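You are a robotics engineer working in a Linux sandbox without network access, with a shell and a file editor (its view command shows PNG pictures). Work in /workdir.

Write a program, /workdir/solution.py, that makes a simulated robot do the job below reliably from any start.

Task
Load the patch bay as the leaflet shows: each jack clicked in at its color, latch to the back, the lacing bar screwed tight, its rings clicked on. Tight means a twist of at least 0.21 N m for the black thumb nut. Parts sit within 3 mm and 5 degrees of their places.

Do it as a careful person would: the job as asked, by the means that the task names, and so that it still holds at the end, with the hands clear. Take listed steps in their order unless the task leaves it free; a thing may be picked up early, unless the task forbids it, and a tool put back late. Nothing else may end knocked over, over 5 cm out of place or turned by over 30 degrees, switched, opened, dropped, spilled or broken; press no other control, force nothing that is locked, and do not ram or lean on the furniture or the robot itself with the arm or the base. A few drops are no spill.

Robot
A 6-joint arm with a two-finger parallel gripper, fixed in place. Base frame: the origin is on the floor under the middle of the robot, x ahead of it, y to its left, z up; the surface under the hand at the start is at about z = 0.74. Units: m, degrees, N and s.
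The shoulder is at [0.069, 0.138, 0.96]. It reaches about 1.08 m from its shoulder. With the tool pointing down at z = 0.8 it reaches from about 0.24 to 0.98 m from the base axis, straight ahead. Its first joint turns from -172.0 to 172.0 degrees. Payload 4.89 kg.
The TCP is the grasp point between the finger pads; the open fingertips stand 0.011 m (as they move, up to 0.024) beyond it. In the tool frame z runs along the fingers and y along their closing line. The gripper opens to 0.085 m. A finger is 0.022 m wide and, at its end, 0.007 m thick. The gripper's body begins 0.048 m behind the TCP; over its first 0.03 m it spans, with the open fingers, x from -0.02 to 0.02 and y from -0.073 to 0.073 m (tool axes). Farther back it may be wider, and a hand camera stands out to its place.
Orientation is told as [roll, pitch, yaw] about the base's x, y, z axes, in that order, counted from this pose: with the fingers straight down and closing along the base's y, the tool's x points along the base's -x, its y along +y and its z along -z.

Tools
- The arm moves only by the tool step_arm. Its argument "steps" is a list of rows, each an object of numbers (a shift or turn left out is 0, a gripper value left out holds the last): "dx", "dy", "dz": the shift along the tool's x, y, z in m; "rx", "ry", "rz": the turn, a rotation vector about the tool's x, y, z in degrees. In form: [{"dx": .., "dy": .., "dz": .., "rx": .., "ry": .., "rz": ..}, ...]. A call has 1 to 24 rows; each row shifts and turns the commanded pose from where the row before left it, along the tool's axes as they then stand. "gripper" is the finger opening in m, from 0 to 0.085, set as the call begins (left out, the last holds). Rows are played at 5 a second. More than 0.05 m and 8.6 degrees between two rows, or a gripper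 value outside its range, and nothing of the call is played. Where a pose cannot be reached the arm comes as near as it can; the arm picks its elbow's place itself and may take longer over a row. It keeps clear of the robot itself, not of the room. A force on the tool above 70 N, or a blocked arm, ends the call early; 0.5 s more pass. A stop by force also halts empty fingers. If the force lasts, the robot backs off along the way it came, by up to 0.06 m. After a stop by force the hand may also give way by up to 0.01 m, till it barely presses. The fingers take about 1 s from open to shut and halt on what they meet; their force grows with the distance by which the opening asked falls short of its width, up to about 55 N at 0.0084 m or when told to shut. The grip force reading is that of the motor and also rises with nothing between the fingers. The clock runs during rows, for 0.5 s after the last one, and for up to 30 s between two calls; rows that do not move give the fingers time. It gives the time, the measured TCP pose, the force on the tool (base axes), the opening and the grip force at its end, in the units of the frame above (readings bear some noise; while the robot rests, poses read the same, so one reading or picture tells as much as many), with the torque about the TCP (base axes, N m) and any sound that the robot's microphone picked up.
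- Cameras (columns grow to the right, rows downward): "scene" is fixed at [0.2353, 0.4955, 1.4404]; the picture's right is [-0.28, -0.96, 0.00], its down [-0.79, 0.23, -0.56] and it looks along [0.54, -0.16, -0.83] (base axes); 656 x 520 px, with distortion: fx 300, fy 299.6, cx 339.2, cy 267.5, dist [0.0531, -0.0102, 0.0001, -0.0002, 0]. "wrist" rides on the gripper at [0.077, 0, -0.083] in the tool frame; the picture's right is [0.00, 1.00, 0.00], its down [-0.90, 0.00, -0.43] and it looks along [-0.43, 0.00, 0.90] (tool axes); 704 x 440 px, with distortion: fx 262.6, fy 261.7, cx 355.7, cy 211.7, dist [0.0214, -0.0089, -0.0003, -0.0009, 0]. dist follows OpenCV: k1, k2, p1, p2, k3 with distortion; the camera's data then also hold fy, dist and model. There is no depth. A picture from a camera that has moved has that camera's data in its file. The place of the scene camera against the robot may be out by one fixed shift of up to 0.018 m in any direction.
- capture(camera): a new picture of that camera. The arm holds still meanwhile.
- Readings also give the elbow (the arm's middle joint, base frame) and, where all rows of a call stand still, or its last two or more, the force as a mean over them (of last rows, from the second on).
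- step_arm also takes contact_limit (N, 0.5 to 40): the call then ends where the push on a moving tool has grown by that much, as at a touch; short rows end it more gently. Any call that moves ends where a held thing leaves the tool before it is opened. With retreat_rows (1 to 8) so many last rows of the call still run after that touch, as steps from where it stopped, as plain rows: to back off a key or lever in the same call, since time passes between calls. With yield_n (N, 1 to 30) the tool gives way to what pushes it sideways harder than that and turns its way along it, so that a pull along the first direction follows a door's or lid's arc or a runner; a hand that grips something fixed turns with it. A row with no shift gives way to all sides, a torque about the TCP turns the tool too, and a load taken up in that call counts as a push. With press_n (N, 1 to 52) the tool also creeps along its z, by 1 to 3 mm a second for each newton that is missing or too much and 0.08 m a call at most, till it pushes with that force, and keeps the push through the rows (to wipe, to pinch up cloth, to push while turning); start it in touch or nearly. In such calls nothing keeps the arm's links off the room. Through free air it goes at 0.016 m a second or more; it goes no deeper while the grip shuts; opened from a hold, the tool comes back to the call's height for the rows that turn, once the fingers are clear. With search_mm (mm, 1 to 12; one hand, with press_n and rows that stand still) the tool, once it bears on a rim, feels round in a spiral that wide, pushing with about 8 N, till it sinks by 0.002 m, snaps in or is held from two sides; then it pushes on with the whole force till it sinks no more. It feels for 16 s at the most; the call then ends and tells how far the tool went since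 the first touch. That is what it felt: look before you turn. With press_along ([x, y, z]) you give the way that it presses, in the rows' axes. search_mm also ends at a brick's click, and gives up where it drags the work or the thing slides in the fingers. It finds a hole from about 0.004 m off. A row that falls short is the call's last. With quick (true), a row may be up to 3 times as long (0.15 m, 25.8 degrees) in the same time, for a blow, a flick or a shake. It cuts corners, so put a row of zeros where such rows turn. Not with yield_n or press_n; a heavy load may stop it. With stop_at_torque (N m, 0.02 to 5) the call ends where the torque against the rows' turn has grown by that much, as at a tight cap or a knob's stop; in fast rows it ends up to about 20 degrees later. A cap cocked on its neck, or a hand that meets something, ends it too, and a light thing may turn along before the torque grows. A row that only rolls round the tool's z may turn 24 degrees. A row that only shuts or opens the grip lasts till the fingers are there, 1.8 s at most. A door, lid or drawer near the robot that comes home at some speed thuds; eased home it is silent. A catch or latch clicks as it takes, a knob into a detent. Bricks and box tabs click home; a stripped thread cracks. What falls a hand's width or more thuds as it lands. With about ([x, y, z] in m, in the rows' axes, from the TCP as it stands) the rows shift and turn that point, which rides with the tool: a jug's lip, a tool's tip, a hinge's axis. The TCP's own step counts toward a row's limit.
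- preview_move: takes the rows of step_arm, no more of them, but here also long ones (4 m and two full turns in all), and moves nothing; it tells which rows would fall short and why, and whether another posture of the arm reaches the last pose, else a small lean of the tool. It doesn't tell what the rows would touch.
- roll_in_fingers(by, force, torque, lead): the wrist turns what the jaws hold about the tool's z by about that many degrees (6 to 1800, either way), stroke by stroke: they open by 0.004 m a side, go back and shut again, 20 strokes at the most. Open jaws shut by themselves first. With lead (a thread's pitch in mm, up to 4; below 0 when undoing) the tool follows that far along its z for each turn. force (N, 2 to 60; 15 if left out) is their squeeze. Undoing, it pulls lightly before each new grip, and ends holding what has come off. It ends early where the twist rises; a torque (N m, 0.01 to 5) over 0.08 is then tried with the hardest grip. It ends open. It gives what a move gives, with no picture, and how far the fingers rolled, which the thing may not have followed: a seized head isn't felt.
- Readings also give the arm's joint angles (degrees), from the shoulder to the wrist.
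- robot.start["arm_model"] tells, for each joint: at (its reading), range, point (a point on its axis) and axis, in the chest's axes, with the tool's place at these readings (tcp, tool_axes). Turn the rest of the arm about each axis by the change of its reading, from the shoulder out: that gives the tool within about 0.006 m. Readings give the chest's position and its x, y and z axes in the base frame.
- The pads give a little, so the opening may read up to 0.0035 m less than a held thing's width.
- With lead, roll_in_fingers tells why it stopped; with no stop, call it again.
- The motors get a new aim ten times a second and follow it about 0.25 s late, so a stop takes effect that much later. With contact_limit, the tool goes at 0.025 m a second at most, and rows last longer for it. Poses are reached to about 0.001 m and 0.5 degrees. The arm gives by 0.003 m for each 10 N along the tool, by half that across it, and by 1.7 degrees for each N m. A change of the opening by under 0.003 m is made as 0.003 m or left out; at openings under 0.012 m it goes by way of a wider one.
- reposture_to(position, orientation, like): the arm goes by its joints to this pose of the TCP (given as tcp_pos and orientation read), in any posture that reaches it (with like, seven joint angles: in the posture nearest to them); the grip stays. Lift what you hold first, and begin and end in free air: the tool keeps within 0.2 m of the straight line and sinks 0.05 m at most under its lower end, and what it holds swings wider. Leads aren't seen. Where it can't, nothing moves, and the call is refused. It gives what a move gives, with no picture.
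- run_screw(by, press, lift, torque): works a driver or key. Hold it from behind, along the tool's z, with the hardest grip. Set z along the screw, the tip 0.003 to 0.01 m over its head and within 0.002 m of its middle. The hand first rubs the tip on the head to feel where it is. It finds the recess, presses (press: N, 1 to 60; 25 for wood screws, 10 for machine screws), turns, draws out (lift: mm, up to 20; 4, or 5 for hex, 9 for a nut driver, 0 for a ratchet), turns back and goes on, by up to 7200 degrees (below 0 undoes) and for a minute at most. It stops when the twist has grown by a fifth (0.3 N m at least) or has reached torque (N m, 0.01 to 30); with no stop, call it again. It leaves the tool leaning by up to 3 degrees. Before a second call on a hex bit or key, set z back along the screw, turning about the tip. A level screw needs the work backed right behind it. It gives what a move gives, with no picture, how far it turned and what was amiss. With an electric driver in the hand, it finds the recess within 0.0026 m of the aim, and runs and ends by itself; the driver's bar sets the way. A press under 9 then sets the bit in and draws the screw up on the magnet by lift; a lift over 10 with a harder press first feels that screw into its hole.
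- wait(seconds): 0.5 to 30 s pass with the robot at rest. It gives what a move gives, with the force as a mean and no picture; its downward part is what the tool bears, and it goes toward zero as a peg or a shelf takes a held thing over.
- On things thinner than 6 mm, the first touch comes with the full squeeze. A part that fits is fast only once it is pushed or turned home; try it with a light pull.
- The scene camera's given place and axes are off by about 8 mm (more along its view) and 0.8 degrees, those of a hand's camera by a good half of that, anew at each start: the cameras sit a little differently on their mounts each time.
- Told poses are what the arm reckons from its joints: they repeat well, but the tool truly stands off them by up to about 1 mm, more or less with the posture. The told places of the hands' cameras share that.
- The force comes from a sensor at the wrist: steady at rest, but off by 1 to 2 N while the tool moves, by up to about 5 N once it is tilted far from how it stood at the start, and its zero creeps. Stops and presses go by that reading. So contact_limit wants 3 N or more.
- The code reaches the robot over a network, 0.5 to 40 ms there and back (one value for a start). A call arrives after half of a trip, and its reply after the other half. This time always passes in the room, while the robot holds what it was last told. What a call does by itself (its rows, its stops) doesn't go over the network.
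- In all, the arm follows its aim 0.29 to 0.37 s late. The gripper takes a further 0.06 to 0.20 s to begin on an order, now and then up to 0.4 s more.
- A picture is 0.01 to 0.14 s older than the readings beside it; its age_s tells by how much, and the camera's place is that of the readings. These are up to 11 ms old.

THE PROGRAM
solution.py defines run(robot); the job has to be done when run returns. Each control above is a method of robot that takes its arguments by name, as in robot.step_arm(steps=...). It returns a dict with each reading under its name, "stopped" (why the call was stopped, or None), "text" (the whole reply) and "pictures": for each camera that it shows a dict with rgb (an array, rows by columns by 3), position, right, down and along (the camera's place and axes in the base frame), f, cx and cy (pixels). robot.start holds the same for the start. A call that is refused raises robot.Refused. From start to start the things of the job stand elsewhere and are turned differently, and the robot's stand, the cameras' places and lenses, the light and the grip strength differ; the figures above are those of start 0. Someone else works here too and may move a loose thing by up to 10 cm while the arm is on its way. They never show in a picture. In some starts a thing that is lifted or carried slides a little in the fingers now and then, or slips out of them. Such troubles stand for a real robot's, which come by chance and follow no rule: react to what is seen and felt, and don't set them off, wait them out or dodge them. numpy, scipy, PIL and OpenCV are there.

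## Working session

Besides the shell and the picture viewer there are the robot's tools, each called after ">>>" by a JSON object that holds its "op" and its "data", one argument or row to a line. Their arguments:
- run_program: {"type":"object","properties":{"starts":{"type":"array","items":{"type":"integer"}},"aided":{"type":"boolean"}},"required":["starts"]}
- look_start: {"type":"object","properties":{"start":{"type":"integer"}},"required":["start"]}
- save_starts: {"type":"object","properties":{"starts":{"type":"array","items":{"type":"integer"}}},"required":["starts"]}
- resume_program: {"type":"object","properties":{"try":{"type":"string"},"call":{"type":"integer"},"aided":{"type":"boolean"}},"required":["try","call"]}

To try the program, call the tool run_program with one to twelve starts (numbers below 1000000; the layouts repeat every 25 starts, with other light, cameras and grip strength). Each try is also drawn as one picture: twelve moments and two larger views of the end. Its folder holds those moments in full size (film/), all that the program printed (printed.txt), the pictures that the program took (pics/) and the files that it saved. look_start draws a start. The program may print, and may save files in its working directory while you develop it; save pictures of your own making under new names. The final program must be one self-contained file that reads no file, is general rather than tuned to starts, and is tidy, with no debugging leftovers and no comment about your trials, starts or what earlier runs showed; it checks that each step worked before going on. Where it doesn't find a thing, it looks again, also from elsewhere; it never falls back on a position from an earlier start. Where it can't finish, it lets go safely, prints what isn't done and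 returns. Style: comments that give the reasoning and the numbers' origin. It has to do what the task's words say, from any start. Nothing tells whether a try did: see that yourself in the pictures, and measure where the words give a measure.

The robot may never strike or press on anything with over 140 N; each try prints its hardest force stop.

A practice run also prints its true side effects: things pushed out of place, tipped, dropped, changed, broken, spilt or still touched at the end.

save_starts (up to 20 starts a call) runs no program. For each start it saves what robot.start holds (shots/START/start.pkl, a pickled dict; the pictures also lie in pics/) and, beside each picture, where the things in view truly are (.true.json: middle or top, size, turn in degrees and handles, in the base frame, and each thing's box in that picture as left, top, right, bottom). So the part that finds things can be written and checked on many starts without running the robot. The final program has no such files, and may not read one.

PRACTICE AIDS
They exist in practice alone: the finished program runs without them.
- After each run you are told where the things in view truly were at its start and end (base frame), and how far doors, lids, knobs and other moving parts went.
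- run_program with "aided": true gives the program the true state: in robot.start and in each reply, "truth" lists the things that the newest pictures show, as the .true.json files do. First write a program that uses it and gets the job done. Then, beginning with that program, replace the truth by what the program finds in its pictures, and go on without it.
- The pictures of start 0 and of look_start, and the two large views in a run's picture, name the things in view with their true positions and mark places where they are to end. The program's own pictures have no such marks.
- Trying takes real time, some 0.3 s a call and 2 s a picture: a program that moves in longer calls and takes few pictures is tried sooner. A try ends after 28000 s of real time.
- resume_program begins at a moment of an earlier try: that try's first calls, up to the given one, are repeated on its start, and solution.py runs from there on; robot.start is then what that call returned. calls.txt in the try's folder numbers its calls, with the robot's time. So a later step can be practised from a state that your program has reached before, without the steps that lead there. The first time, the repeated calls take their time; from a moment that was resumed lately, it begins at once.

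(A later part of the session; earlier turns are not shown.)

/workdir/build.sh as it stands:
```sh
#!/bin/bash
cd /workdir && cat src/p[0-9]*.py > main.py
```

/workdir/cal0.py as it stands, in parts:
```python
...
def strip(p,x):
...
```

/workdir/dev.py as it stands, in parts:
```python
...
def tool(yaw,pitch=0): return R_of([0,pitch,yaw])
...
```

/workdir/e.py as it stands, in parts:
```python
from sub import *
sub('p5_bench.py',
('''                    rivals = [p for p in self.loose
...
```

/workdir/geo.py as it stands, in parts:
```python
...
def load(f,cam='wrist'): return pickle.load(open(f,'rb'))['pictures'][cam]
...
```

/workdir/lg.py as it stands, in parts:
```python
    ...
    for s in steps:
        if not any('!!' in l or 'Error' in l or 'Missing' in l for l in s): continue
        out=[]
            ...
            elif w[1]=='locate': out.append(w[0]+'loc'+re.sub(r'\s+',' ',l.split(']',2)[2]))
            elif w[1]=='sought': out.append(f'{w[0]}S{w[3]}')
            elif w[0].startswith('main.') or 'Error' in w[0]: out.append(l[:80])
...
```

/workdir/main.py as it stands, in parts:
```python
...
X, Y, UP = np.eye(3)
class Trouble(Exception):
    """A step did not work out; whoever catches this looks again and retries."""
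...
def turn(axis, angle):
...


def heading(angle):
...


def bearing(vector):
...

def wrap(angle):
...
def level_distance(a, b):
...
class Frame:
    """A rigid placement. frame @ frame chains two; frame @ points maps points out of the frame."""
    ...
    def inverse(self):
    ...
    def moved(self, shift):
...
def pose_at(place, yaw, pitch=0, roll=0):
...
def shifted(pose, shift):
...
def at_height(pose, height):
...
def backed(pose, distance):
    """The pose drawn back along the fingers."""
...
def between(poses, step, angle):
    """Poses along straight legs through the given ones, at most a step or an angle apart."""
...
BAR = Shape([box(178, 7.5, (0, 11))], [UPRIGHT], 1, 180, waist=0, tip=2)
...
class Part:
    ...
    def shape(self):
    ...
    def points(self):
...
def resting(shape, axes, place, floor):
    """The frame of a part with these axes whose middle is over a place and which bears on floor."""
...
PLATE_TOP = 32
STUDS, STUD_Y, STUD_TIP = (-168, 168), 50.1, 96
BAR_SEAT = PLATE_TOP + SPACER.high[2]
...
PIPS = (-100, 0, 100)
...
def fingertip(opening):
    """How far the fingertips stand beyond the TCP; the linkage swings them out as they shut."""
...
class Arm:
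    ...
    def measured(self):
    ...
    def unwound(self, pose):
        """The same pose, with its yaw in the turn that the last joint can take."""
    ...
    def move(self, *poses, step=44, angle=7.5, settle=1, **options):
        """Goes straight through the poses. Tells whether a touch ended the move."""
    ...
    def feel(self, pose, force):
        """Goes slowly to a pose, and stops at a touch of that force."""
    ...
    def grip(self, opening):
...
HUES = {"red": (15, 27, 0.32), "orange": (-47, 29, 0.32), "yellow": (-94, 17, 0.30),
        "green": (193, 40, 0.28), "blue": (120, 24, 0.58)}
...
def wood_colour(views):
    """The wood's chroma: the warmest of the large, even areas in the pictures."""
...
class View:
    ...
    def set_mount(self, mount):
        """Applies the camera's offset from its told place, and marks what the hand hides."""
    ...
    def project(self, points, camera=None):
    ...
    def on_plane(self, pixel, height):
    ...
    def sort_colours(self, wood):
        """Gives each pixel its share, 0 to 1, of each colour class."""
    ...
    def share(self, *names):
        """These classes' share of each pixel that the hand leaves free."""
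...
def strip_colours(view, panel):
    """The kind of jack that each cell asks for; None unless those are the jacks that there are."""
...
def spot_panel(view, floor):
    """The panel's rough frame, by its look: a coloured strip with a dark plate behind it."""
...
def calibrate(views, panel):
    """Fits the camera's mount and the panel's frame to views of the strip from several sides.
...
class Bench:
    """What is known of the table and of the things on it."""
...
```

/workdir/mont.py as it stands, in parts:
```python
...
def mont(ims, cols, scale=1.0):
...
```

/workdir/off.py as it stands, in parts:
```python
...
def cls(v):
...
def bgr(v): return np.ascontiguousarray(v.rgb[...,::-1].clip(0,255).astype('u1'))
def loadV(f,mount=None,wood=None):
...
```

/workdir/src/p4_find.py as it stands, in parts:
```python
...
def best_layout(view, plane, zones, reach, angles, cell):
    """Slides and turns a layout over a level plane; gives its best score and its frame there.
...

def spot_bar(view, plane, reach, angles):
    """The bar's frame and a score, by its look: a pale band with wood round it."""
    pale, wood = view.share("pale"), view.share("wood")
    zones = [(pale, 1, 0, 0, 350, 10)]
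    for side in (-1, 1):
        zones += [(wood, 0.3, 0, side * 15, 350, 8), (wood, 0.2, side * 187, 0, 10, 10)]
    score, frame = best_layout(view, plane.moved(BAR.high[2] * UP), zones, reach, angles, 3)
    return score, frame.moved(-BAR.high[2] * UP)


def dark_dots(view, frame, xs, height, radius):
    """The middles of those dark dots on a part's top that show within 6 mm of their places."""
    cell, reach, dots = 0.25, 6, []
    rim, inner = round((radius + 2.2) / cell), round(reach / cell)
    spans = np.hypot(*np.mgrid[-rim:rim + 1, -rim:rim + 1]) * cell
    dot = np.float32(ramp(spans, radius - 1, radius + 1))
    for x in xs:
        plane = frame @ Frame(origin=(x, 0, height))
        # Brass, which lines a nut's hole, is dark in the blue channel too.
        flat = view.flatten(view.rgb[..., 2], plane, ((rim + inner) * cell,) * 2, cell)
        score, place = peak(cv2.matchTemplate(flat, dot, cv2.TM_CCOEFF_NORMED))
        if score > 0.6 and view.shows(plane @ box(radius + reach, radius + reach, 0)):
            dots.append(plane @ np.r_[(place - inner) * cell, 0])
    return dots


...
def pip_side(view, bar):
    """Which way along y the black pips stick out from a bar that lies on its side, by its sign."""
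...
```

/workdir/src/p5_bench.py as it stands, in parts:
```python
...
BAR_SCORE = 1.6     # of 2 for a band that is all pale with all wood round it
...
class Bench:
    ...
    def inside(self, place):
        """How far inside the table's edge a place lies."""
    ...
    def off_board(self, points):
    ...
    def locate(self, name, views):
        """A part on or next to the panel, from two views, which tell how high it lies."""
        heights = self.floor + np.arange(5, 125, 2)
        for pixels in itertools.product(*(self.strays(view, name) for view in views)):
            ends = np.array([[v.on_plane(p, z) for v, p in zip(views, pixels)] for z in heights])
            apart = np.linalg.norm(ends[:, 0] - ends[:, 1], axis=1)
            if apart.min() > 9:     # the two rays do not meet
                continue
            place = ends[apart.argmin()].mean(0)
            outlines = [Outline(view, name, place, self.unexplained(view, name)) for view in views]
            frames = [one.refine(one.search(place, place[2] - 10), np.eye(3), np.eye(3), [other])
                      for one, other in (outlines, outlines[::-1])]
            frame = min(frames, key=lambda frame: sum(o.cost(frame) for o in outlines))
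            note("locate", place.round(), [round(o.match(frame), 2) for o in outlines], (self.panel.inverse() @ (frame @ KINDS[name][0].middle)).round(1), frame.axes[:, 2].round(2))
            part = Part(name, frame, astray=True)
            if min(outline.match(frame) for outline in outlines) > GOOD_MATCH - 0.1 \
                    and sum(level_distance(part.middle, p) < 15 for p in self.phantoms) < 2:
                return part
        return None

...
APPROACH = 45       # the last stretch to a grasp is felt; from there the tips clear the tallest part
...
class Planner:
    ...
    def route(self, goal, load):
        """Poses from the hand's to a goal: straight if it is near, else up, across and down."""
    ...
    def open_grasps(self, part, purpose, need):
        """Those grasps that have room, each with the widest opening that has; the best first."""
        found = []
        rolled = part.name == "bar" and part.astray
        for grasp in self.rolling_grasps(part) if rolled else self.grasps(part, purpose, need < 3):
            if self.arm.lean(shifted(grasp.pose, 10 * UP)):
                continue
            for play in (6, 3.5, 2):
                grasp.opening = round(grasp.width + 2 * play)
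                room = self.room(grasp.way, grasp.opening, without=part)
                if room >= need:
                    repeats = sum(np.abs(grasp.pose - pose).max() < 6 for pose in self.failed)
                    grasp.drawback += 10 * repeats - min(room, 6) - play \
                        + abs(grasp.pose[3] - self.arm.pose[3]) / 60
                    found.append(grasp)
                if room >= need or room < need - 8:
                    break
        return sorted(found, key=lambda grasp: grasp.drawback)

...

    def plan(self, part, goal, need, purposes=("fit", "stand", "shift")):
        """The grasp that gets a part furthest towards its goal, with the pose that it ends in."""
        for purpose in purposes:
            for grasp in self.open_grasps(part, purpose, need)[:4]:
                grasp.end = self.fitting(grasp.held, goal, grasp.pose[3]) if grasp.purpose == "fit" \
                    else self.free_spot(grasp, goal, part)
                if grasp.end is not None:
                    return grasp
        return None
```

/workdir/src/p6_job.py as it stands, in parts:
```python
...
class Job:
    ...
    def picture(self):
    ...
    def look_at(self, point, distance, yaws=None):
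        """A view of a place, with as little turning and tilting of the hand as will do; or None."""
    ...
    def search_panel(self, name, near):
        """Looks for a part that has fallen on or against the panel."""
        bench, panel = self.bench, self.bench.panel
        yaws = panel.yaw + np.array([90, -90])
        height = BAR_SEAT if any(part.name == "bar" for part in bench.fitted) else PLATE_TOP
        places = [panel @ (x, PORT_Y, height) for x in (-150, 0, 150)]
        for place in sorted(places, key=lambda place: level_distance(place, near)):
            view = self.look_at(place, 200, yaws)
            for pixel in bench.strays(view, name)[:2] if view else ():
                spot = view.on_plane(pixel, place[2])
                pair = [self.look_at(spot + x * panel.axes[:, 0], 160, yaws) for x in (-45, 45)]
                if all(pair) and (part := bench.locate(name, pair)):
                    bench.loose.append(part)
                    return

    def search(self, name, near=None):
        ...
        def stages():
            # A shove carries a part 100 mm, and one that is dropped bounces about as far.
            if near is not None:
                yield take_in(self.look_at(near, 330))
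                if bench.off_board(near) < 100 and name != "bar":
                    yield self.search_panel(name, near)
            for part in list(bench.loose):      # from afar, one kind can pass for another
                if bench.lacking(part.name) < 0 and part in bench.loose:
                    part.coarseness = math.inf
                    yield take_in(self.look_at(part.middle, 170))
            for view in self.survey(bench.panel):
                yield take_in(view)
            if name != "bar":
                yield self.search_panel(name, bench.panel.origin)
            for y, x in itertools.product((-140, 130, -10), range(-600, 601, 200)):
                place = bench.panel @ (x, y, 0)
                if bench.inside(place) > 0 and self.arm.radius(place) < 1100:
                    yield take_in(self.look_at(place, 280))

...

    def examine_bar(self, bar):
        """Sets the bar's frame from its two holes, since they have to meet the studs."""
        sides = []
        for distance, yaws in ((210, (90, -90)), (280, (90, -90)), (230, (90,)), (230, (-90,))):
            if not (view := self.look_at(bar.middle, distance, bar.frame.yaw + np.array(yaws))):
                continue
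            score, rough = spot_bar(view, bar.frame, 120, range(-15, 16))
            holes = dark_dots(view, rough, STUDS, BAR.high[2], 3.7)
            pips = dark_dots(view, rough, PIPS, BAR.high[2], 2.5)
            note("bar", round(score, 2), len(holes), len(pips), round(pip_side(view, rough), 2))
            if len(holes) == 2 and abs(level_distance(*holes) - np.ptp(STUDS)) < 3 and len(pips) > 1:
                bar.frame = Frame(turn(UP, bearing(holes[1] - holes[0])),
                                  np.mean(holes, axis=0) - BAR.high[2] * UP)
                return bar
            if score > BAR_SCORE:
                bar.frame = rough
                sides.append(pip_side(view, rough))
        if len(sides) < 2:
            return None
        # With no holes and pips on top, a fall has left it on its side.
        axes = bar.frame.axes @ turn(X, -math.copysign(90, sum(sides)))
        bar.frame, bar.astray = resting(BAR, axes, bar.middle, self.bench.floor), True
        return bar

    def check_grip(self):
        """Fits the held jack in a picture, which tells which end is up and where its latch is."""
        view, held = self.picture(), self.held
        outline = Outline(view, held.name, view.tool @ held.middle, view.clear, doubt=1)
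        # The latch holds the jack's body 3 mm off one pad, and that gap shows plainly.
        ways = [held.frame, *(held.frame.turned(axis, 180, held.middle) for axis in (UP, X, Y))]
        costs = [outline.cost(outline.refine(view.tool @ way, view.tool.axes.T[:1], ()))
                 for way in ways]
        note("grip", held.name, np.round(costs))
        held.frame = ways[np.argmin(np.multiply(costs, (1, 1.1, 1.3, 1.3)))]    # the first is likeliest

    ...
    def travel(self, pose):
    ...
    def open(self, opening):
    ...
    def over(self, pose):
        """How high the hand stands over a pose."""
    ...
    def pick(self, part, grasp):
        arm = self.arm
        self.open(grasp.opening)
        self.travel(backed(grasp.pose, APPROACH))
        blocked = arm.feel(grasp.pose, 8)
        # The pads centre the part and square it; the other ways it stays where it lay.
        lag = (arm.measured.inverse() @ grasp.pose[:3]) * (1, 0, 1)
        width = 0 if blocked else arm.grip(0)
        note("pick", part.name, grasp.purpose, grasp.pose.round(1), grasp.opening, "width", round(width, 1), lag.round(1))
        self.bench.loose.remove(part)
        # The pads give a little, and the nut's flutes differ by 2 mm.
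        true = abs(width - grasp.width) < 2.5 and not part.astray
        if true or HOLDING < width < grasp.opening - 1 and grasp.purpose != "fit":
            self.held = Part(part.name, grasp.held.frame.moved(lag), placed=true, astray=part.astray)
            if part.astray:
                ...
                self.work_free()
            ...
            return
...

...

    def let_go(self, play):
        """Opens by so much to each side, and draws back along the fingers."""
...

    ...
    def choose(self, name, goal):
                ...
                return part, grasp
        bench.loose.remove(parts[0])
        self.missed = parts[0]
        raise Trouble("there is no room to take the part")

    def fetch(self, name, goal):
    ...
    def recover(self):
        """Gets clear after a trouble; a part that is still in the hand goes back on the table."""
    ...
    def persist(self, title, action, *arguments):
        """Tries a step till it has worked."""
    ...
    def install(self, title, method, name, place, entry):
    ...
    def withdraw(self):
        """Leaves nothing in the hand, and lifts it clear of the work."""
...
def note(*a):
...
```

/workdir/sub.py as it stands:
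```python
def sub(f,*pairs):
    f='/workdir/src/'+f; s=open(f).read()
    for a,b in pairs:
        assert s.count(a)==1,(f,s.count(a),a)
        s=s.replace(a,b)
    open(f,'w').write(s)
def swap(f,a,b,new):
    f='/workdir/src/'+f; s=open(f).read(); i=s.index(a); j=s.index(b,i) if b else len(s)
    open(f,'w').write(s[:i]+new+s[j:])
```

```bash
cd /workdir && cp -r src src_036 && python - <<'E'
from sub import *
swap('p4_find.py','def spot_bar(','def dark_dots(','''def spot_bar(view, plane, reach, angles, grounds=("wood",)):
    """The bar's frame and a score, by its look: a pale band with one of the grounds round it."""
    pale, ground = view.share("pale"), view.share(*grounds)
    zones = [(pale, 1, 0, 0, 350, 10)]
    for side in (-1, 1):
        zones += [(ground, 0.3, 0, side * 15, 350, 8), (ground, 0.2, side * 187, 0, 10, 10)]
    score, frame = best_layout(view, plane.moved(BAR.middle), zones, reach, angles, 3)
    return score, frame.moved(-BAR.middle)


def locate_bar(views, bar, floor):
    """The bar's frame and a score from views to both sides of it, which tell how high it lies."""
    for reach, angles in ((100, range(-24, 25, 2)), (30, range(-3, 4)), (15, range(-1, 2))):
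        scores, frames = zip(*(spot_bar(view, bar, reach, angles, ("wood", "dark", *HUES))
                               for view in views))
        pixels = [view.project(frame @ BAR.middle) for view, frame in zip(views, frames)]
        ends = sights(views, pixels, floor)
        middle = ends[np.abs((ends[:, 0] - ends[:, 1]) @ bar.axes[:, 1]).argmin()].mean(0)
        bar = Frame(turn(UP, frames[0].yaw + wrap(frames[1].yaw - frames[0].yaw) / 2),
                    middle - BAR.middle)
    return min(scores), bar


def sights(views, pixels, floor):
    """Where the rays through a pixel of each view pass each height at which a part can lie."""
    return np.array([[view.on_plane(pixel, floor + z) for view, pixel in zip(views, pixels)]
                     for z in range(4, 125)])


''')
sub('p5_bench.py',
('''        heights = self.floor + np.arange(5, 125, 2)
''',''),
("            ends = np.array([[v.on_plane(p, z) for v, p in zip(views, pixels)] for z in heights])\n","            ends = sights(views, pixels, self.floor)\n"),
('''        rolled = part.name == "bar" and part.astray\n''','''        rolled = part.name == "bar" and not part.uprightness\n'''),
('''    def plan(self, part, goal, need,''','''    def drag_way(self, part):
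        """Poses between which the shut fingertips can draw a part into the open; or None."""
        top = np.r_[part.middle[:2], part.points[:, 2].max() + fingertip(0)]
        body, ways = part.frame @ part.shape.lattice, []
        for angle, yaw in itertools.product(range(0, 360, 45), range(0, 360, 90)):
            shift = 50 * heading(self.bench.panel.yaw + angle)
            start = self.arm.unwound(pose_at(top + shift / 15, self.bench.panel.yaw + yaw))
            ends = [start, shifted(start, shift)]
            room = self.room([backed(start, APPROACH), start, *between(ends, 10, 5)], 0, None, part)
            gaps = [self.bench.gaps(body + share * shift, part).min() for share in (0, 0.3, 0.6, 1)]
            if room > 0 and min(gaps) > gaps[0] - 2 and self.bench.inside(top + shift) > 40:
                ways.append((gaps[-1] + min(room, 8), ends))
        return max(ways, key=lambda way: way[0])[1] if ways else None

    def plan(self, part, goal, need,'''))
swap('p6_job.py','    def examine_bar(','    def check_grip(','''    def examine_bar(self, bar):
        """Sets the bar's frame from its two holes, since they have to meet the studs."""
        floor, yaws = self.bench.floor, bar.frame.yaw + np.array([90, -90])
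        views = [self.look_at(bar.middle + y * bar.frame.axes[:, 1], 230, yaws) for y in (-50, 50)]
        if not all(views):
            return None
        score, bar.frame = locate_bar(views, bar.frame, floor)
        note("bar", round(score, 2), (self.bench.panel.inverse() @ bar.middle).round(1), round(wrap(bar.frame.yaw - self.bench.panel.yaw), 1))
        if score < BAR_SCORE:
            return None
        if bar.frame.origin[2] > floor + 5 and self.bench.off_board(bar.frame @ BAR.lattice) < 110:
            bar.astray = True
            return bar
        bar.frame, sides = resting(BAR, bar.frame.axes, bar.middle, floor), 0
        for distance in (210, 280):
            if not (view := self.look_at(bar.middle, distance, yaws)):
                continue
            _, rough = spot_bar(view, bar.frame, 30, range(-3, 4))
            holes = dark_dots(view, rough, STUDS, BAR.high[2], 3.7)
            pips = dark_dots(view, rough, PIPS, BAR.high[2], 2.5)
            note("holes", len(holes), len(pips), round(pip_side(view, rough), 2))
            if len(holes) == 2 and abs(level_distance(*holes) - np.ptp(STUDS)) < 3 and len(pips) > 1:
                bar.frame = Frame(turn(UP, bearing(holes[1] - holes[0])),
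                                  np.mean(holes, axis=0) - BAR.high[2] * UP)
                return bar
            sides += pip_side(view, rough)
        # With no holes and pips on top, a fall has left it on its side.
        axes = bar.frame.axes @ turn(X, -math.copysign(90, sides))
        bar.frame, bar.astray = resting(BAR, axes, bar.middle, floor), True
        return bar

''')
sub('p6_job.py',
('''        bench, panel = self.bench, self.bench.panel
        yaws =''','''        bench, panel = self.bench, self.bench.panel
        if name == "bar":
            if bar := self.examine_bar(Part(name, panel @ Frame(origin=(0, STUD_Y, PLATE_TOP)))):
                bench.loose.append(bar)
            return
        yaws ='''),
('''                if bench.off_board(near) < 100 and name != "bar":''','''                if bench.off_board(near) < 100:'''),
('''            if name != "bar":
                yield self.search_panel(name, bench.panel.origin)''','''            yield self.search_panel(name, bench.panel.origin)'''),
('''        blocked = arm.feel(grasp.pose, 8)
''','''        blocked = arm.feel(grasp.pose, 8)
        if blocked and part.astray and self.over(grasp.pose) < 4:   # that is what it lies on
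            blocked = arm.move(backed(arm.pose, 2))
'''),
('''        bench.loose.remove(parts[0])
        self.missed = parts[0]
        raise Trouble("there is no room to take the part")''','''        bench.loose.remove(parts[0])
        self.missed = parts[0]
        self.drag(parts[0])
        raise Trouble("there was no room to take the part")'''),
('''    def let_go(self, play):''','''    def drag(self, part):
        """Draws a part out of a tight place by pressing on its top."""
        arm, way = self.arm, self.planner.drag_way(part)
        note("drag", part.name, way and np.round(way))
        if way:
            self.open(0)
            self.travel(backed(way[0], APPROACH))
            if arm.feel(backed(way[0], -6), 6):
                arm.move(at_height(way[1], arm.pose[2]), step=5, contact_limit=25)

    def let_go(self, play):'''))
E
./build.sh; cat > x_bar.py <<'E'
steps=list(job.steps())
for s in steps[12:14]: job.install(*s)
b=job.bench; P=b.panel; a=job.arm; goal=P@Frame(origin=(0,STUD_Y,BAR_SEAT))
rng=np.random.default_rng(int(abs(job.mount.origin[0])*1000)+CFG.get('seed',0))
def true():
    job.picture(); T=r.last.get('truth') or []
    T=T['things'] if isinstance(T,dict) else T
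    for t in T:
        if t['name']=='lacing bar': note('TRUE',(P.inverse()@(1000*np.array(t.get('centre') or t.get('middle')))).round(1),t.get('size'))
for i in range(CFG.get('n',4)):
    pose=job.persist('bar',job.fetch,'bar',goal); note('== step',i,'bar')
    end=shifted(pose,(37*UP))
    way=between([a.pose,*job.planner.route(end,job.held)],4,2)
    way=[p for p in way if (P.inverse()@p[:3])[1]<100]
    k=rng.integers(len(way)); job.travel(way[k])
    note('forced drop bar',(P.inverse()@(a.measured@job.held.middle)).round()); a.grip(a.width+10); a.grip(0)
    job.recover(); true()
job.install(*steps[14]); job.withdraw(); print('done')
E
echo '{"exp":"x_bar.py","n":4}' > cfg.json; python - <<'E'
s=open('/workdir/lg.py').read()
s=s.replace("            elif w[1]=='sought'","            elif w[1] in('TRUE','bar','holes','drag'): out.append(re.sub(r'\\s+',' ',l.split(' ',1)[1])[:48])\n            elif w[1]=='sought'").replace("if not any('!!' in l or","if not any('!!' in l or 'forced' in l or")
open('/workdir/lg.py','w').write(s)
E
```

```text
(no output)
```

>>> {"op": "run_program", "data": {
  "starts": [0,2,7,15,18],
  "aided": true
}}

```text
start 0: the program ran to its end; ended at 453 s after 241 calls; force stops 0; side effects: none; picture: runs/038_start0/film.png
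truly, at the start (base frame, m): lacing bar middle [0.747, 0.482, 0.748], turned -83.0 degrees; bar spacer middle [0.465, 0.464, 0.761], turned -88.0 degrees; bar spacer middle [0.68, -0.062, 0.761], turned -142.0 degrees; blue network jack middle [0.474, 0.229, 0.748], turned -103.0 degrees; blue network jack middle [0.546, 0.727, 0.748], turned 66.0 degrees; yellow network jack middle [0.452, 0.622, 0.748], turned 46.0 degrees; blue network jack middle [0.544, 0.449, 0.748], turned 119.0 degrees; cream coax coupler middle [0.465, 0.41, 0.748], turned -43.0 degrees; red network jack middle [0.421, 0.205, 0.748], turned -114.0 degrees; green network jack middle [0.523, 0.337, 0.748], turned -105.0 degrees; blue network jack middle [0.38, 0.665, 0.748], turned -179.0 degrees; yellow network jack middle [0.55, 0.562, 0.748], turned -134.0 degrees; cream coax coupler middle [0.468, 0.685, 0.748], turned 59.0 degrees; red network jack middle [0.456, 0.123, 0.748], turned 114.0 degrees; green network jack middle [0.53, 0.194, 0.748], turned -106.0 degrees; black thumb nut middle [0.655, 0.72, 0.749], turned -120.0 degrees
truly, at the end (base frame, m): lacing bar middle [0.661, 0.4, 0.822], turned -90.0 degrees; bar spacer middle [0.662, 0.568, 0.793], turned -88.0 degrees; bar spacer middle [0.662, 0.232, 0.793], turned -142.0 degrees; blue network jack middle [0.474, 0.229, 0.748], turned -103.0 degrees; blue network jack middle [0.546, 0.727, 0.748], turned 66.0 degrees; yellow network jack middle [0.452, 0.622, 0.748], turned 46.0 degrees; blue network jack middle [0.544, 0.449, 0.748], turned 119.0 degrees; cream coax coupler middle [0.465, 0.41, 0.748], turned -43.0 degrees; red network jack middle [0.421, 0.205, 0.748], turned -114.0 degrees; green network jack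 middle [0.523, 0.337, 0.748], turned -105.0 degrees; blue network jack middle [0.38, 0.665, 0.748], turned -179.0 degrees; yellow network jack middle [0.55, 0.562, 0.748], turned -134.0 degrees; cream coax coupler middle [0.468, 0.685, 0.748], turned 59.0 degrees; red network jack middle [0.456, 0.123, 0.748], turned 114.0 degrees; green network jack middle [0.53, 0.194, 0.748], turned -106.0 degrees; black thumb nut middle [0.655, 0.72, 0.749], turned -120.0 degrees
n.py", line 1707, in fetch
    part, grasp = self.choose(name, goal)
                  ~~~~~~~~~~~^^^^^^^^^^^^
  File "/workdir/main.py", line 1689, in choose
    raise Missing("no such part shows anywhere")
main.Missing: no such part shows anywhere

start 2: the program ran to its end; ended at 970 s after 536 calls; force stops 0; side effects: none; picture: runs/038_start2/film.png
truly, at the start (base frame, m): lacing bar middle [0.309, 0.764, 0.748], turned 139.0 degrees; bar spacer middle [0.137, 0.972, 0.761], turned -158.0 degrees; bar spacer middle [0.388, 0.449, 0.761], turned -171.0 degrees; blue network jack middle [0.126, 0.488, 0.748], turned -138.0 degrees; blue network jack middle [-0.005, 0.77, 0.748], turned 166.0 degrees; yellow network jack middle [-0.065, 0.694, 0.748], turned -120.0 degrees; blue network jack middle [0.155, 0.586, 0.748], turned 57.0 degrees; cream coax coupler middle [0.302, 0.338, 0.748], turned 89.0 degrees; red network jack middle [0.333, 0.404, 0.757], turned -46.0 degrees; green network jack middle [0.227, 0.466, 0.748], turned -50.0 degrees; blue network jack middle [-0.087, 0.745, 0.757], turned -57.0 degrees; yellow network jack middle [0.108, 0.627, 0.748], turned 14.0 degrees; cream coax coupler middle [0.095, 0.522, 0.748], turned -151.0 degrees; red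 network jack middle [0.376, 0.395, 0.748], turned -141.0 degrees; green network jack middle [0.174, 0.434, 0.748], turned 114.0 degrees; black thumb nut middle [-0.068, 0.802, 0.749], turned -58.0 degrees
truly, at the end (base frame, m): lacing bar middle [0.32, 0.77, 0.747], turned 151.0 degrees; bar spacer middle [0.375, 0.561, 0.793], turned 157.0 degrees; bar spacer middle [0.137, 0.798, 0.793], turned -155.0 degrees; blue network jack middle [0.126, 0.488, 0.748], turned -138.0 degrees; blue network jack middle [-0.005, 0.77, 0.748], turned 166.0 degrees; yellow network jack middle [-0.065, 0.694, 0.748], turned -120.0 degrees; blue network jack middle [0.155, 0.586, 0.748], turned 57.0 degrees; cream coax coupler middle [0.302, 0.338, 0.748], turned 89.0 degrees; red network jack middle [0.333, 0.404, 0.757], turned -46.0 degrees; green network jack middle [0.227, 0.466, 0.748], turned -50.0 degrees; blue network jack middle [-0.087, 0.745, 0.757], turned -57.0 degrees; yellow network jack middle [0.108, 0.627, 0.748], turned 14.0 degrees; cream coax coupler middle [0.095, 0.522, 0.748], turned -151.0 degrees; red network jack middle [0.376, 0.395, 0.748], turned -141.0 degrees; green network jack middle [0.174, 0.434, 0.748], turned 114.0 degrees; black thumb nut middle [-0.068, 0.802, 0.749], turned -58.0 degrees
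[173] bar: the grip is 0.0 mm wide, not 15.0; trying again
[188] bar: the grip is 0.0 mm wide, not 15.0; trying again
[215] bar: the grip is 0.0 mm wide, not 15.0; trying again
[242] bar: the grip is 0.0 mm wide, not 15.0; trying again
[358] bar: the grip is 0.0 mm wide, not 15.0; trying again
[385] bar: the grip is 0.0 mm wide, not 15.0; trying again
[412] bar: the grip is 0.0 mm wide, not 15.0; trying again
[439] bar: the grip is 0.0 mm wide, not 15.0; trying again
[467] bar: the grip is 0.0 mm wide, not 15.0; trying again
[495] bar: the grip is 0.0 mm wide, not 15.0; trying again
[509] bar: the grip is 0.0 mm wide, not 15.0; trying again
[536] bar: the grip is 0.0 mm wide, not 15.0; trying again
^^^^^^^^^^^^^^^^^^^^^^^^^^^^^^^^^^^^^^^^^^^^^^^^^^^^^^^^^^^^^^^^^^^^^^^^^^^^^^^^^
  File "<string>", line 11, in <module>
  File "/workdir/main.py", line 1840, in persist
    raise Missing("it failed eight times")
main.Missing: it failed eight times

start 7: the program ran to its end; ended at 441 s after 247 calls; force stops 0; side effects: none; picture: runs/038_start7/film.png
truly, at the start (base frame, m): lacing bar middle [0.403, 0.786, 0.748], turned 137.0 degrees; bar spacer middle [0.074, 0.752, 0.761], turned 85.0 degrees; bar spacer middle [0.648, 0.428, 0.761], turned 38.0 degrees; blue network jack middle [0.192, 0.568, 0.748], turned 143.0 degrees; blue network jack middle [0.092, 0.808, 0.748], turned -20.0 degrees; yellow network jack middle [0.042, 0.64, 0.748], turned 2.0 degrees; blue network jack middle [0.233, 0.616, 0.748], turned -118.0 degrees; cream coax coupler middle [0.424, 0.388, 0.748], turned 138.0 degrees; red network jack middle [0.251, 0.418, 0.748], turned -66.0 degrees; green network jack middle [0.295, 0.534, 0.748], turned 13.0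 degrees; yellow network jack middle [0.157, 0.628, 0.748], turned -62.0 degrees; cream coax coupler middle [0.113, 0.911, 0.748], turned -17.0 degrees; red network jack middle [0.391, 0.287, 0.748], turned 102.0 degrees; green network jack middle [0.229, 0.508, 0.748], turned -80.0 degrees; black thumb nut middle [0.246, 0.96, 0.749], turned -178.0 degrees; black thumb nut middle [0.579, 0.468, 0.749], turned -167.0 degrees
truly, at the end (base frame, m): lacing bar middle [0.326, 0.68, 0.822], turned 135.0 degrees; bar spacer middle [0.445, 0.561, 0.793], turned 100.0 degrees; blue network jack middle [0.192, 0.568, 0.748], turned 143.0 degrees; blue network jack middle [0.233, 0.616, 0.748], turned -118.0 degrees; cream coax coupler middle [0.424, 0.388, 0.748], turned 138.0 degrees; red network jack middle [0.251, 0.418, 0.748], turned -66.0 degrees; green network jack middle [0.295, 0.534, 0.748], turned 13.0 degrees; red network jack middle [0.391, 0.287, 0.748], turned 102.0 degrees; green network jack middle [0.229, 0.508, 0.748], turned -80.0 degrees; black thumb nut middle [0.579, 0.468, 0.749], turned -167.0 degrees; cable ring middle [0.515, 0.53, 0.752], turned -63.0 degrees; cable ring middle [0.022, 0.812, 0.763], turned -49.0 degrees
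[84] bar: the move ended early (stopped in row 3: the held thing left the tool; the commanded p
n.py", line 1707, in fetch
    part, grasp = self.choose(name, goal)
                  ~~~~~~~~~~~^^^^^^^^^^^^
  File "/workdir/main.py", line 1689, in choose
    raise Missing("no such part shows anywhere")
main.Missing: no such part shows anywhere

start 15: the program ran to its end; ended at 408 s after 222 calls; force stops 0; side effects: none; picture: runs/038_start15/film.png
truly, at the start (base frame, m): lacing bar middle [0.88, 0.353, 0.748], turned -89.0 degrees; bar spacer middle [0.939, 0.417, 0.761], turned -106.0 degrees; bar spacer middle [0.965, 0.14, 0.761], turned -45.0 degrees; blue network jack middle [0.697, 0.207, 0.748], turned -61.0 degrees; blue network jack middle [0.639, 0.687, 0.748], turned 152.0 degrees; yellow network jack middle [0.668, 0.424, 0.748], turned 171.0 degrees; blue network jack middle [0.607, 0.448, 0.748], turned -152.0 degrees; cream coax coupler middle [0.676, 0.322, 0.748], turned 174.0 degrees; red network jack middle [0.582, 0.091, 0.748], turned 89.0 degrees; green network jack middle [0.641, 0.375, 0.748], turned 20.0 degrees; blue network jack middle [0.677, 0.598, 0.748], turned -177.0 degrees; yellow network jack middle [0.716, 0.503, 0.748], turned -153.0 degrees; cream coax coupler middle [0.633, 0.494, 0.748], turned -2.0 degrees; red network jack middle [0.64, -0.008, 0.748], turned 70.0 degrees; green network jack middle [0.657, 0.122, 0.748], turned -88.0 degrees; black thumb nut middle [0.923, 0.477, 0.749], turned -171.0 degrees
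truly, at the end (base frame, m): blue network jack middle [0.697, 0.207, 0.748], turned -61.0 degrees; cream coax coupler middle [0.676, 0.322, 0.748], turned 174.0 degrees; red network jack middle [0.582, 0.091, 0.748], turned 89.0 degrees; red network jack middle [0.64, -0.008, 0.748], turned 70.0 degrees; green network jack middle [0.657, 0.122, 0.748], turned -88.0 degrees; black thumb nut middle [0.846, -0.077, 0.749], turned -36.0 degrees; cable ring middle [0.725, -0.012, 0.752], turned 98.0 degrees
n.py", line 1707, in fetch
    part, grasp = self.choose(name, goal)
                  ~~~~~~~~~~~^^^^^^^^^^^^
  File "/workdir/main.py", line 1689, in choose
    raise Missing("no such part shows anywhere")
main.Missing: no such part shows anywhere

start 18: the program ran to its end; ended at 1031 s after 571 calls; force stops 0; side effects: none; picture: runs/038_start18/film.png
truly, at the start (base frame, m): lacing bar middle [0.639, 0.448, 0.748], turned -47.0 degrees; bar spacer middle [0.277, 0.328, 0.761], turned -129.0 degrees; bar spacer middle [0.587, 0.033, 0.761], turned -103.0 degrees; blue network jack middle [0.649, 0.115, 0.748], turned 66.0 degrees; blue network jack middle [0.447, 0.549, 0.748], turned -91.0 degrees; yellow network jack middle [0.307, 0.268, 0.748], turned 175.0 degrees; blue network jack middle [0.485, 0.193, 0.748], turned -45.0 degrees; cream coax coupler middle [0.507, 0.242, 0.748], turned 124.0 degrees; red network jack middle [0.739, -0.007, 0.748], turned -99.0 degrees; green network jack middle [0.679, 0.037, 0.748], turned -35.0 degrees; blue network jack middle [0.264, 0.395, 0.748], turned -13.0 degrees; yellow network jack middle [0.42, 0.231, 0.748], turned 39.0 degrees; cream coax coupler middle [0.286,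 0.656, 0.748], turned -173.0 degrees; red network jack middle [0.625, -0.009, 0.748], turned 83.0 degrees; green network jack middle [0.587, 0.105, 0.748], turned -43.0 degrees; black thumb nut middle [0.354, 0.359, 0.749], turned 61.0 degrees
truly, at the end (base frame, m): lacing bar middle [0.63, 0.36, 0.793], turned -31.0 degrees; bar spacer middle [0.729, 0.208, 0.793], turned -144.0 degrees; bar spacer middle [0.491, 0.445, 0.793], turned -119.0 degrees; blue network jack middle [0.649, 0.115, 0.748], turned 66.0 degrees; blue network jack middle [0.447, 0.549, 0.748], turned -91.0 degrees; yellow network jack middle [0.307, 0.268, 0.748], turned 175.0 degrees; blue network jack middle [0.485, 0.193, 0.748], turned -45.0 degrees; cream coax coupler middle [0.507, 0.242, 0.748], turned 124.0 degrees; red network jack middle [0.739, -0.007, 0.748], turned -99.0 degrees; green network jack middle [0.679, 0.037, 0.748], turned -35.0 degrees; blue network jack middle [0.264, 0.395, 0.748], turned -13.0 degrees; yellow network jack middle [0.42, 0.231, 0.748], turned 39.0 degrees; cream coax coupler middle [0.286, 0.656, 0.748], turned -173.0 degrees; red network jack middle [0.625, -0.009, 0.748], turned 83.0 degrees; green network jack middle [0.587, 0.105, 0.748], turned -43.0 degrees; black thumb nut middle [0.354, 0.359, 0.749], turned 61.0 degrees
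[166] bar: the part could not be brought into the right grip; trying again
[215] bar: the part could not be brought into the right grip; trying again
[400] bar: the part could not be brought into the right grip; trying again
n.py", line 1707, in fetch
    part, grasp = self.choose(name, goal)
                  ~~~~~~~~~~~^^^^^^^^^^^^
  File "/workdir/main.py", line 1689, in choose
    raise Missing("no such part shows anywhere")
main.Missing: no such part shows anywhere
```

```bash
cd /workdir && python lg.py 038 600
```

```text
## 038_start0 steps 1 main.Missing: no such part shows anywhere
   [77]STEP 0 bar [78]FD[ -1 50 120 ] TRUE [ 0.6 49.5 82.8] [0.356, 0.015, 0.016] bar 1.4 [ 0. 49.8 75. ] 0.0 bar 1.51 [-10.6 49.1 72. ] -1.0 [166]S1 bar 1.57 [ 3.2 49.2 76. ] 0.0 [241]S1 main.Missing: no such part shows anywhere
## 038_start15 steps 1 main.Missing: no such part shows anywhere
   [84]STEP 0 bar [85]FD[ 0 50 121 ] TRUE [ 0. 49.4 81.6] [0.356, 0.015, 0.016] bar 1.6 [-1.8 49.2 79. ] -0.5 bar 1.47 [-9.1 47.5 76. ] -0.5 [160]S1 bar 1.46 [-3.4 47.4 75. ] -0.5 [222]S1 main.Missing: no such part shows anywhere
## 038_start18 steps 1 main.Missing: no such part shows anywhere
   [91]STEP 0 bar [92]FD[ -0 58 120 ] TRUE [-8.1 84.2 52.6] [0.356, 0.015, 0.016] bar 1.24 [ 9.6 70.1 4. ] 6.0 [120]S0 bar 1.22 [27.9 98.6 44. ] -168.6 [126]S0 bar 1.5 [-27.7 84.6 49. ] -169.1 [132]S0 bar 1.53 [-29.5 85.2 47. ] -168.1 [138]S0 bar 1.51 [-27.5 85.1 47. ] -168.1 [144]S0 bar 1.39 [-32.9 83.6 50. ] -169.6 [150]S0 bar 1.45 [-27.7 84.8 50. ] -169.6 [156]S0 bar 1.52 [-28.3 85.4 48. ] -167.6 [162]S0 bar 1.48 [-22.9 85.5 49. ] -168.1 !!the part could not be brought into the right [169]S0 bar 1.45 [-27.1 85.4 53. ] -170.1 [175]S0 bar 1.41 [-31.6 84.1 50. ] -169.6 [181]S0 bar 1.54 [-29.4 84.
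## 038_start2 steps 3 main.Missing: it failed eight times
   [89]STEP 0 bar [90]FD[-10 93 120 ] TRUE [-16.8 145.3 7.8] [0.356, 0.015, 0.016] [98]S0 bar 1.96 [-14.8 145.6 12. ] -173.9 [106]ba.shift 14.8 bar 1.96 [ 58.8 159.2 12. ] -169.1 [118]ba.shift 14.8 bar 1.97 [-20.3 161. 8. ] -164.0 holes 2 3 -0.02 [132]ba.fit 14.8
   [133]STEP 1 bar [134]FD[ -5 74 120 ] TRUE [ -8.3 134. 6.8] [0.356, 0.015, 0.016] bar 1.0 [-64.1 92.9 4. ] 1.0 [163]S0 bar 1.99 [ -6.9 135.9 17. ] -178.4 [171]ba.shift 0.0 !!the grip is 0.0 mm wide, not 15.0 [177]S0 bar 1.99 [ -6.3 139.9 17. ] -178.4 [186]ba.shift 0.0 !!the grip is 0.0 mm wide, not 15.0 [192]S0 bar 1.99 [ -7.5 157.7 14. ] -178.9 [200]ba.shift 12.0 bar 1.99 [ 60.4 159.3 18. ] -168.9 [213]ba.shift 0.0 !!the grip is 0.0 mm wide, not 15.0 [219]S0 bar 1.99 [ 58.1 174.6 15. ] -168.9 [227]ba.shift 12.0 bar 1.99 [-21. 158.8 18. ] -163.6 [240]ba.shift 0.0 !!the grip is 0.0 mm wide, not 
   [275]STEP 2 bar [276]FD[152 98 120 ] TRUE [181.9 136.5 6.8] [0.356, 0.015, 0.016] bar 1.28 [-36.5 52.8 33. ] 0.0 bar 1.2 [-46. 50.8 18. ] -4.5 [335]S0 bar 1.83 [187.9 135.7 14. ] 153.1 [343]ba.shift 12.0 bar 1.99 [115.3 159.6 17. ] -173.2 [356]ba.shift 0.0 !!the grip is 0.0 mm wide, not 15.0 [362]S0 bar 2.0 [114.2 177.6 15. ] -173.4 [370]ba.shift 12.0 bar 2.0 [ 39. 159.2 17. ] -167.3 [383]ba.shift 0.0 !!the grip is 0.0 mm wide, not 15.0 [389]S0 bar 1.99 [ 33.7 176.9 14. ] -167.9 [397]ba.shift 12.0 bar 1.99 [101.8 160.1 17. ] -171.9 [410]ba.shift 0.0 !!the grip is 0.0 mm wide, not 15.0 [416]S0 
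## 038_start7 steps 1 main.Missing: no such part shows anywhere
   [48]sp.fit 14.9 [61]S0 [67]sp.fit 14.9 bar 1.92 [-20.9 179.2 9. ] -177.8 holes 2 3 0.0 [83]ba.fit 14.9 !!DROP [89]S0 bar 1.97 [-20.2 177.8 7. ] -177.8 holes 2 3 -0.05 [99]ba.fit 14.9
   [100]STEP 0 bar [101]FD[ -0 50 117 ] TRUE [-1.3 49.1 82.4] [0.356, 0.015, 0.016] bar 1.46 [-12.2 50.1 75. ] 1.0 bar 1.45 [-13.5 50.5 70. ] 1.0 [180]S1 bar 1.45 [-19.5 50.3 75. ] 0.5 [247]S1 main.Missing: no such part shows anywhere
```

```bash
cd /workdir && cat > t30.py <<'E'
from off import *
import re
def setup(run):
    l=[x for x in open(f'runs/{run}/log.txt') if 'bearings' in x][0]
    a=[np.array([float(x) for x in m.split()]) for m in re.findall(r'\[([^\]]*)\]',l)[1:3]]
    import os
    c=f'runs/{run}/cal.pkl'
    if not os.path.exists(c):
        V=[loadV(f) for f in sorted(glob.glob(f'runs/{run}/V*.pkl'))[:26]]
        n=next(i for i,v in enumerate(V) if v.tool.origin[2]<1080); nb=int(l.split(']')[0][1:])
        views=V[n-10:n]; close=[v for v in V[n:] if int(v.name[1:])<=nb]; wood=wood_colour(views)
        for v in V: v.sort_colours(wood)
        panel=spot_panel(V[n-11],740)
        for _ in range(2): mount,panel=calibrate(close,spot_panel(close[0],panel.origin[2]) or panel)
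        for v in views: v.set_mount(mount)
        pickle.dump((mount,wood,Bench(panel,views,strip_colours(close[0],panel))),open(c,'wb'))
    return pickle.load(open(c,'rb'))
def pairs(run):
    Vs=sorted(int(f[-8:-4]) for f in glob.glob('runs/'+run+'/V*.pkl')); out=[]
    for l in open(f'runs/{run}/log.txt'):
        w=l.split()
        if len(w)>2 and w[1]=='bar':
            n=int(w[0][1:-1]); out.append(([x for x in Vs if x<=n][-2:],l.strip()))
    return out
if __name__=='__main__':
    ims=[]
    for run,k in (('038_start0',1),('038_start18',4),('038_start2',6)):
        mount,wood,b=setup(run); ns,l=pairs(run)[k]; print(run,ns,l)
        for n in ns:
            v=loadV(f'runs/{run}/V%04d.pkl'%n,mount,wood); ims+=[bgr(v)[:250],cls(v)[:250]]
    cv2.imwrite('v/a.png',mont(ims,2,1))
E
python t30.py
```

```text
038_start0 [88, 90] [90] bar 1.4 [ 0.  49.8 75. ] 0.0
038_start18 [128, 130] [130] bar 1.5 [-27.7  84.6  49. ] -169.1
038_start2 [180, 182] [182] bar 1.99 [ -6.3 139.9  17. ] -178.4
```

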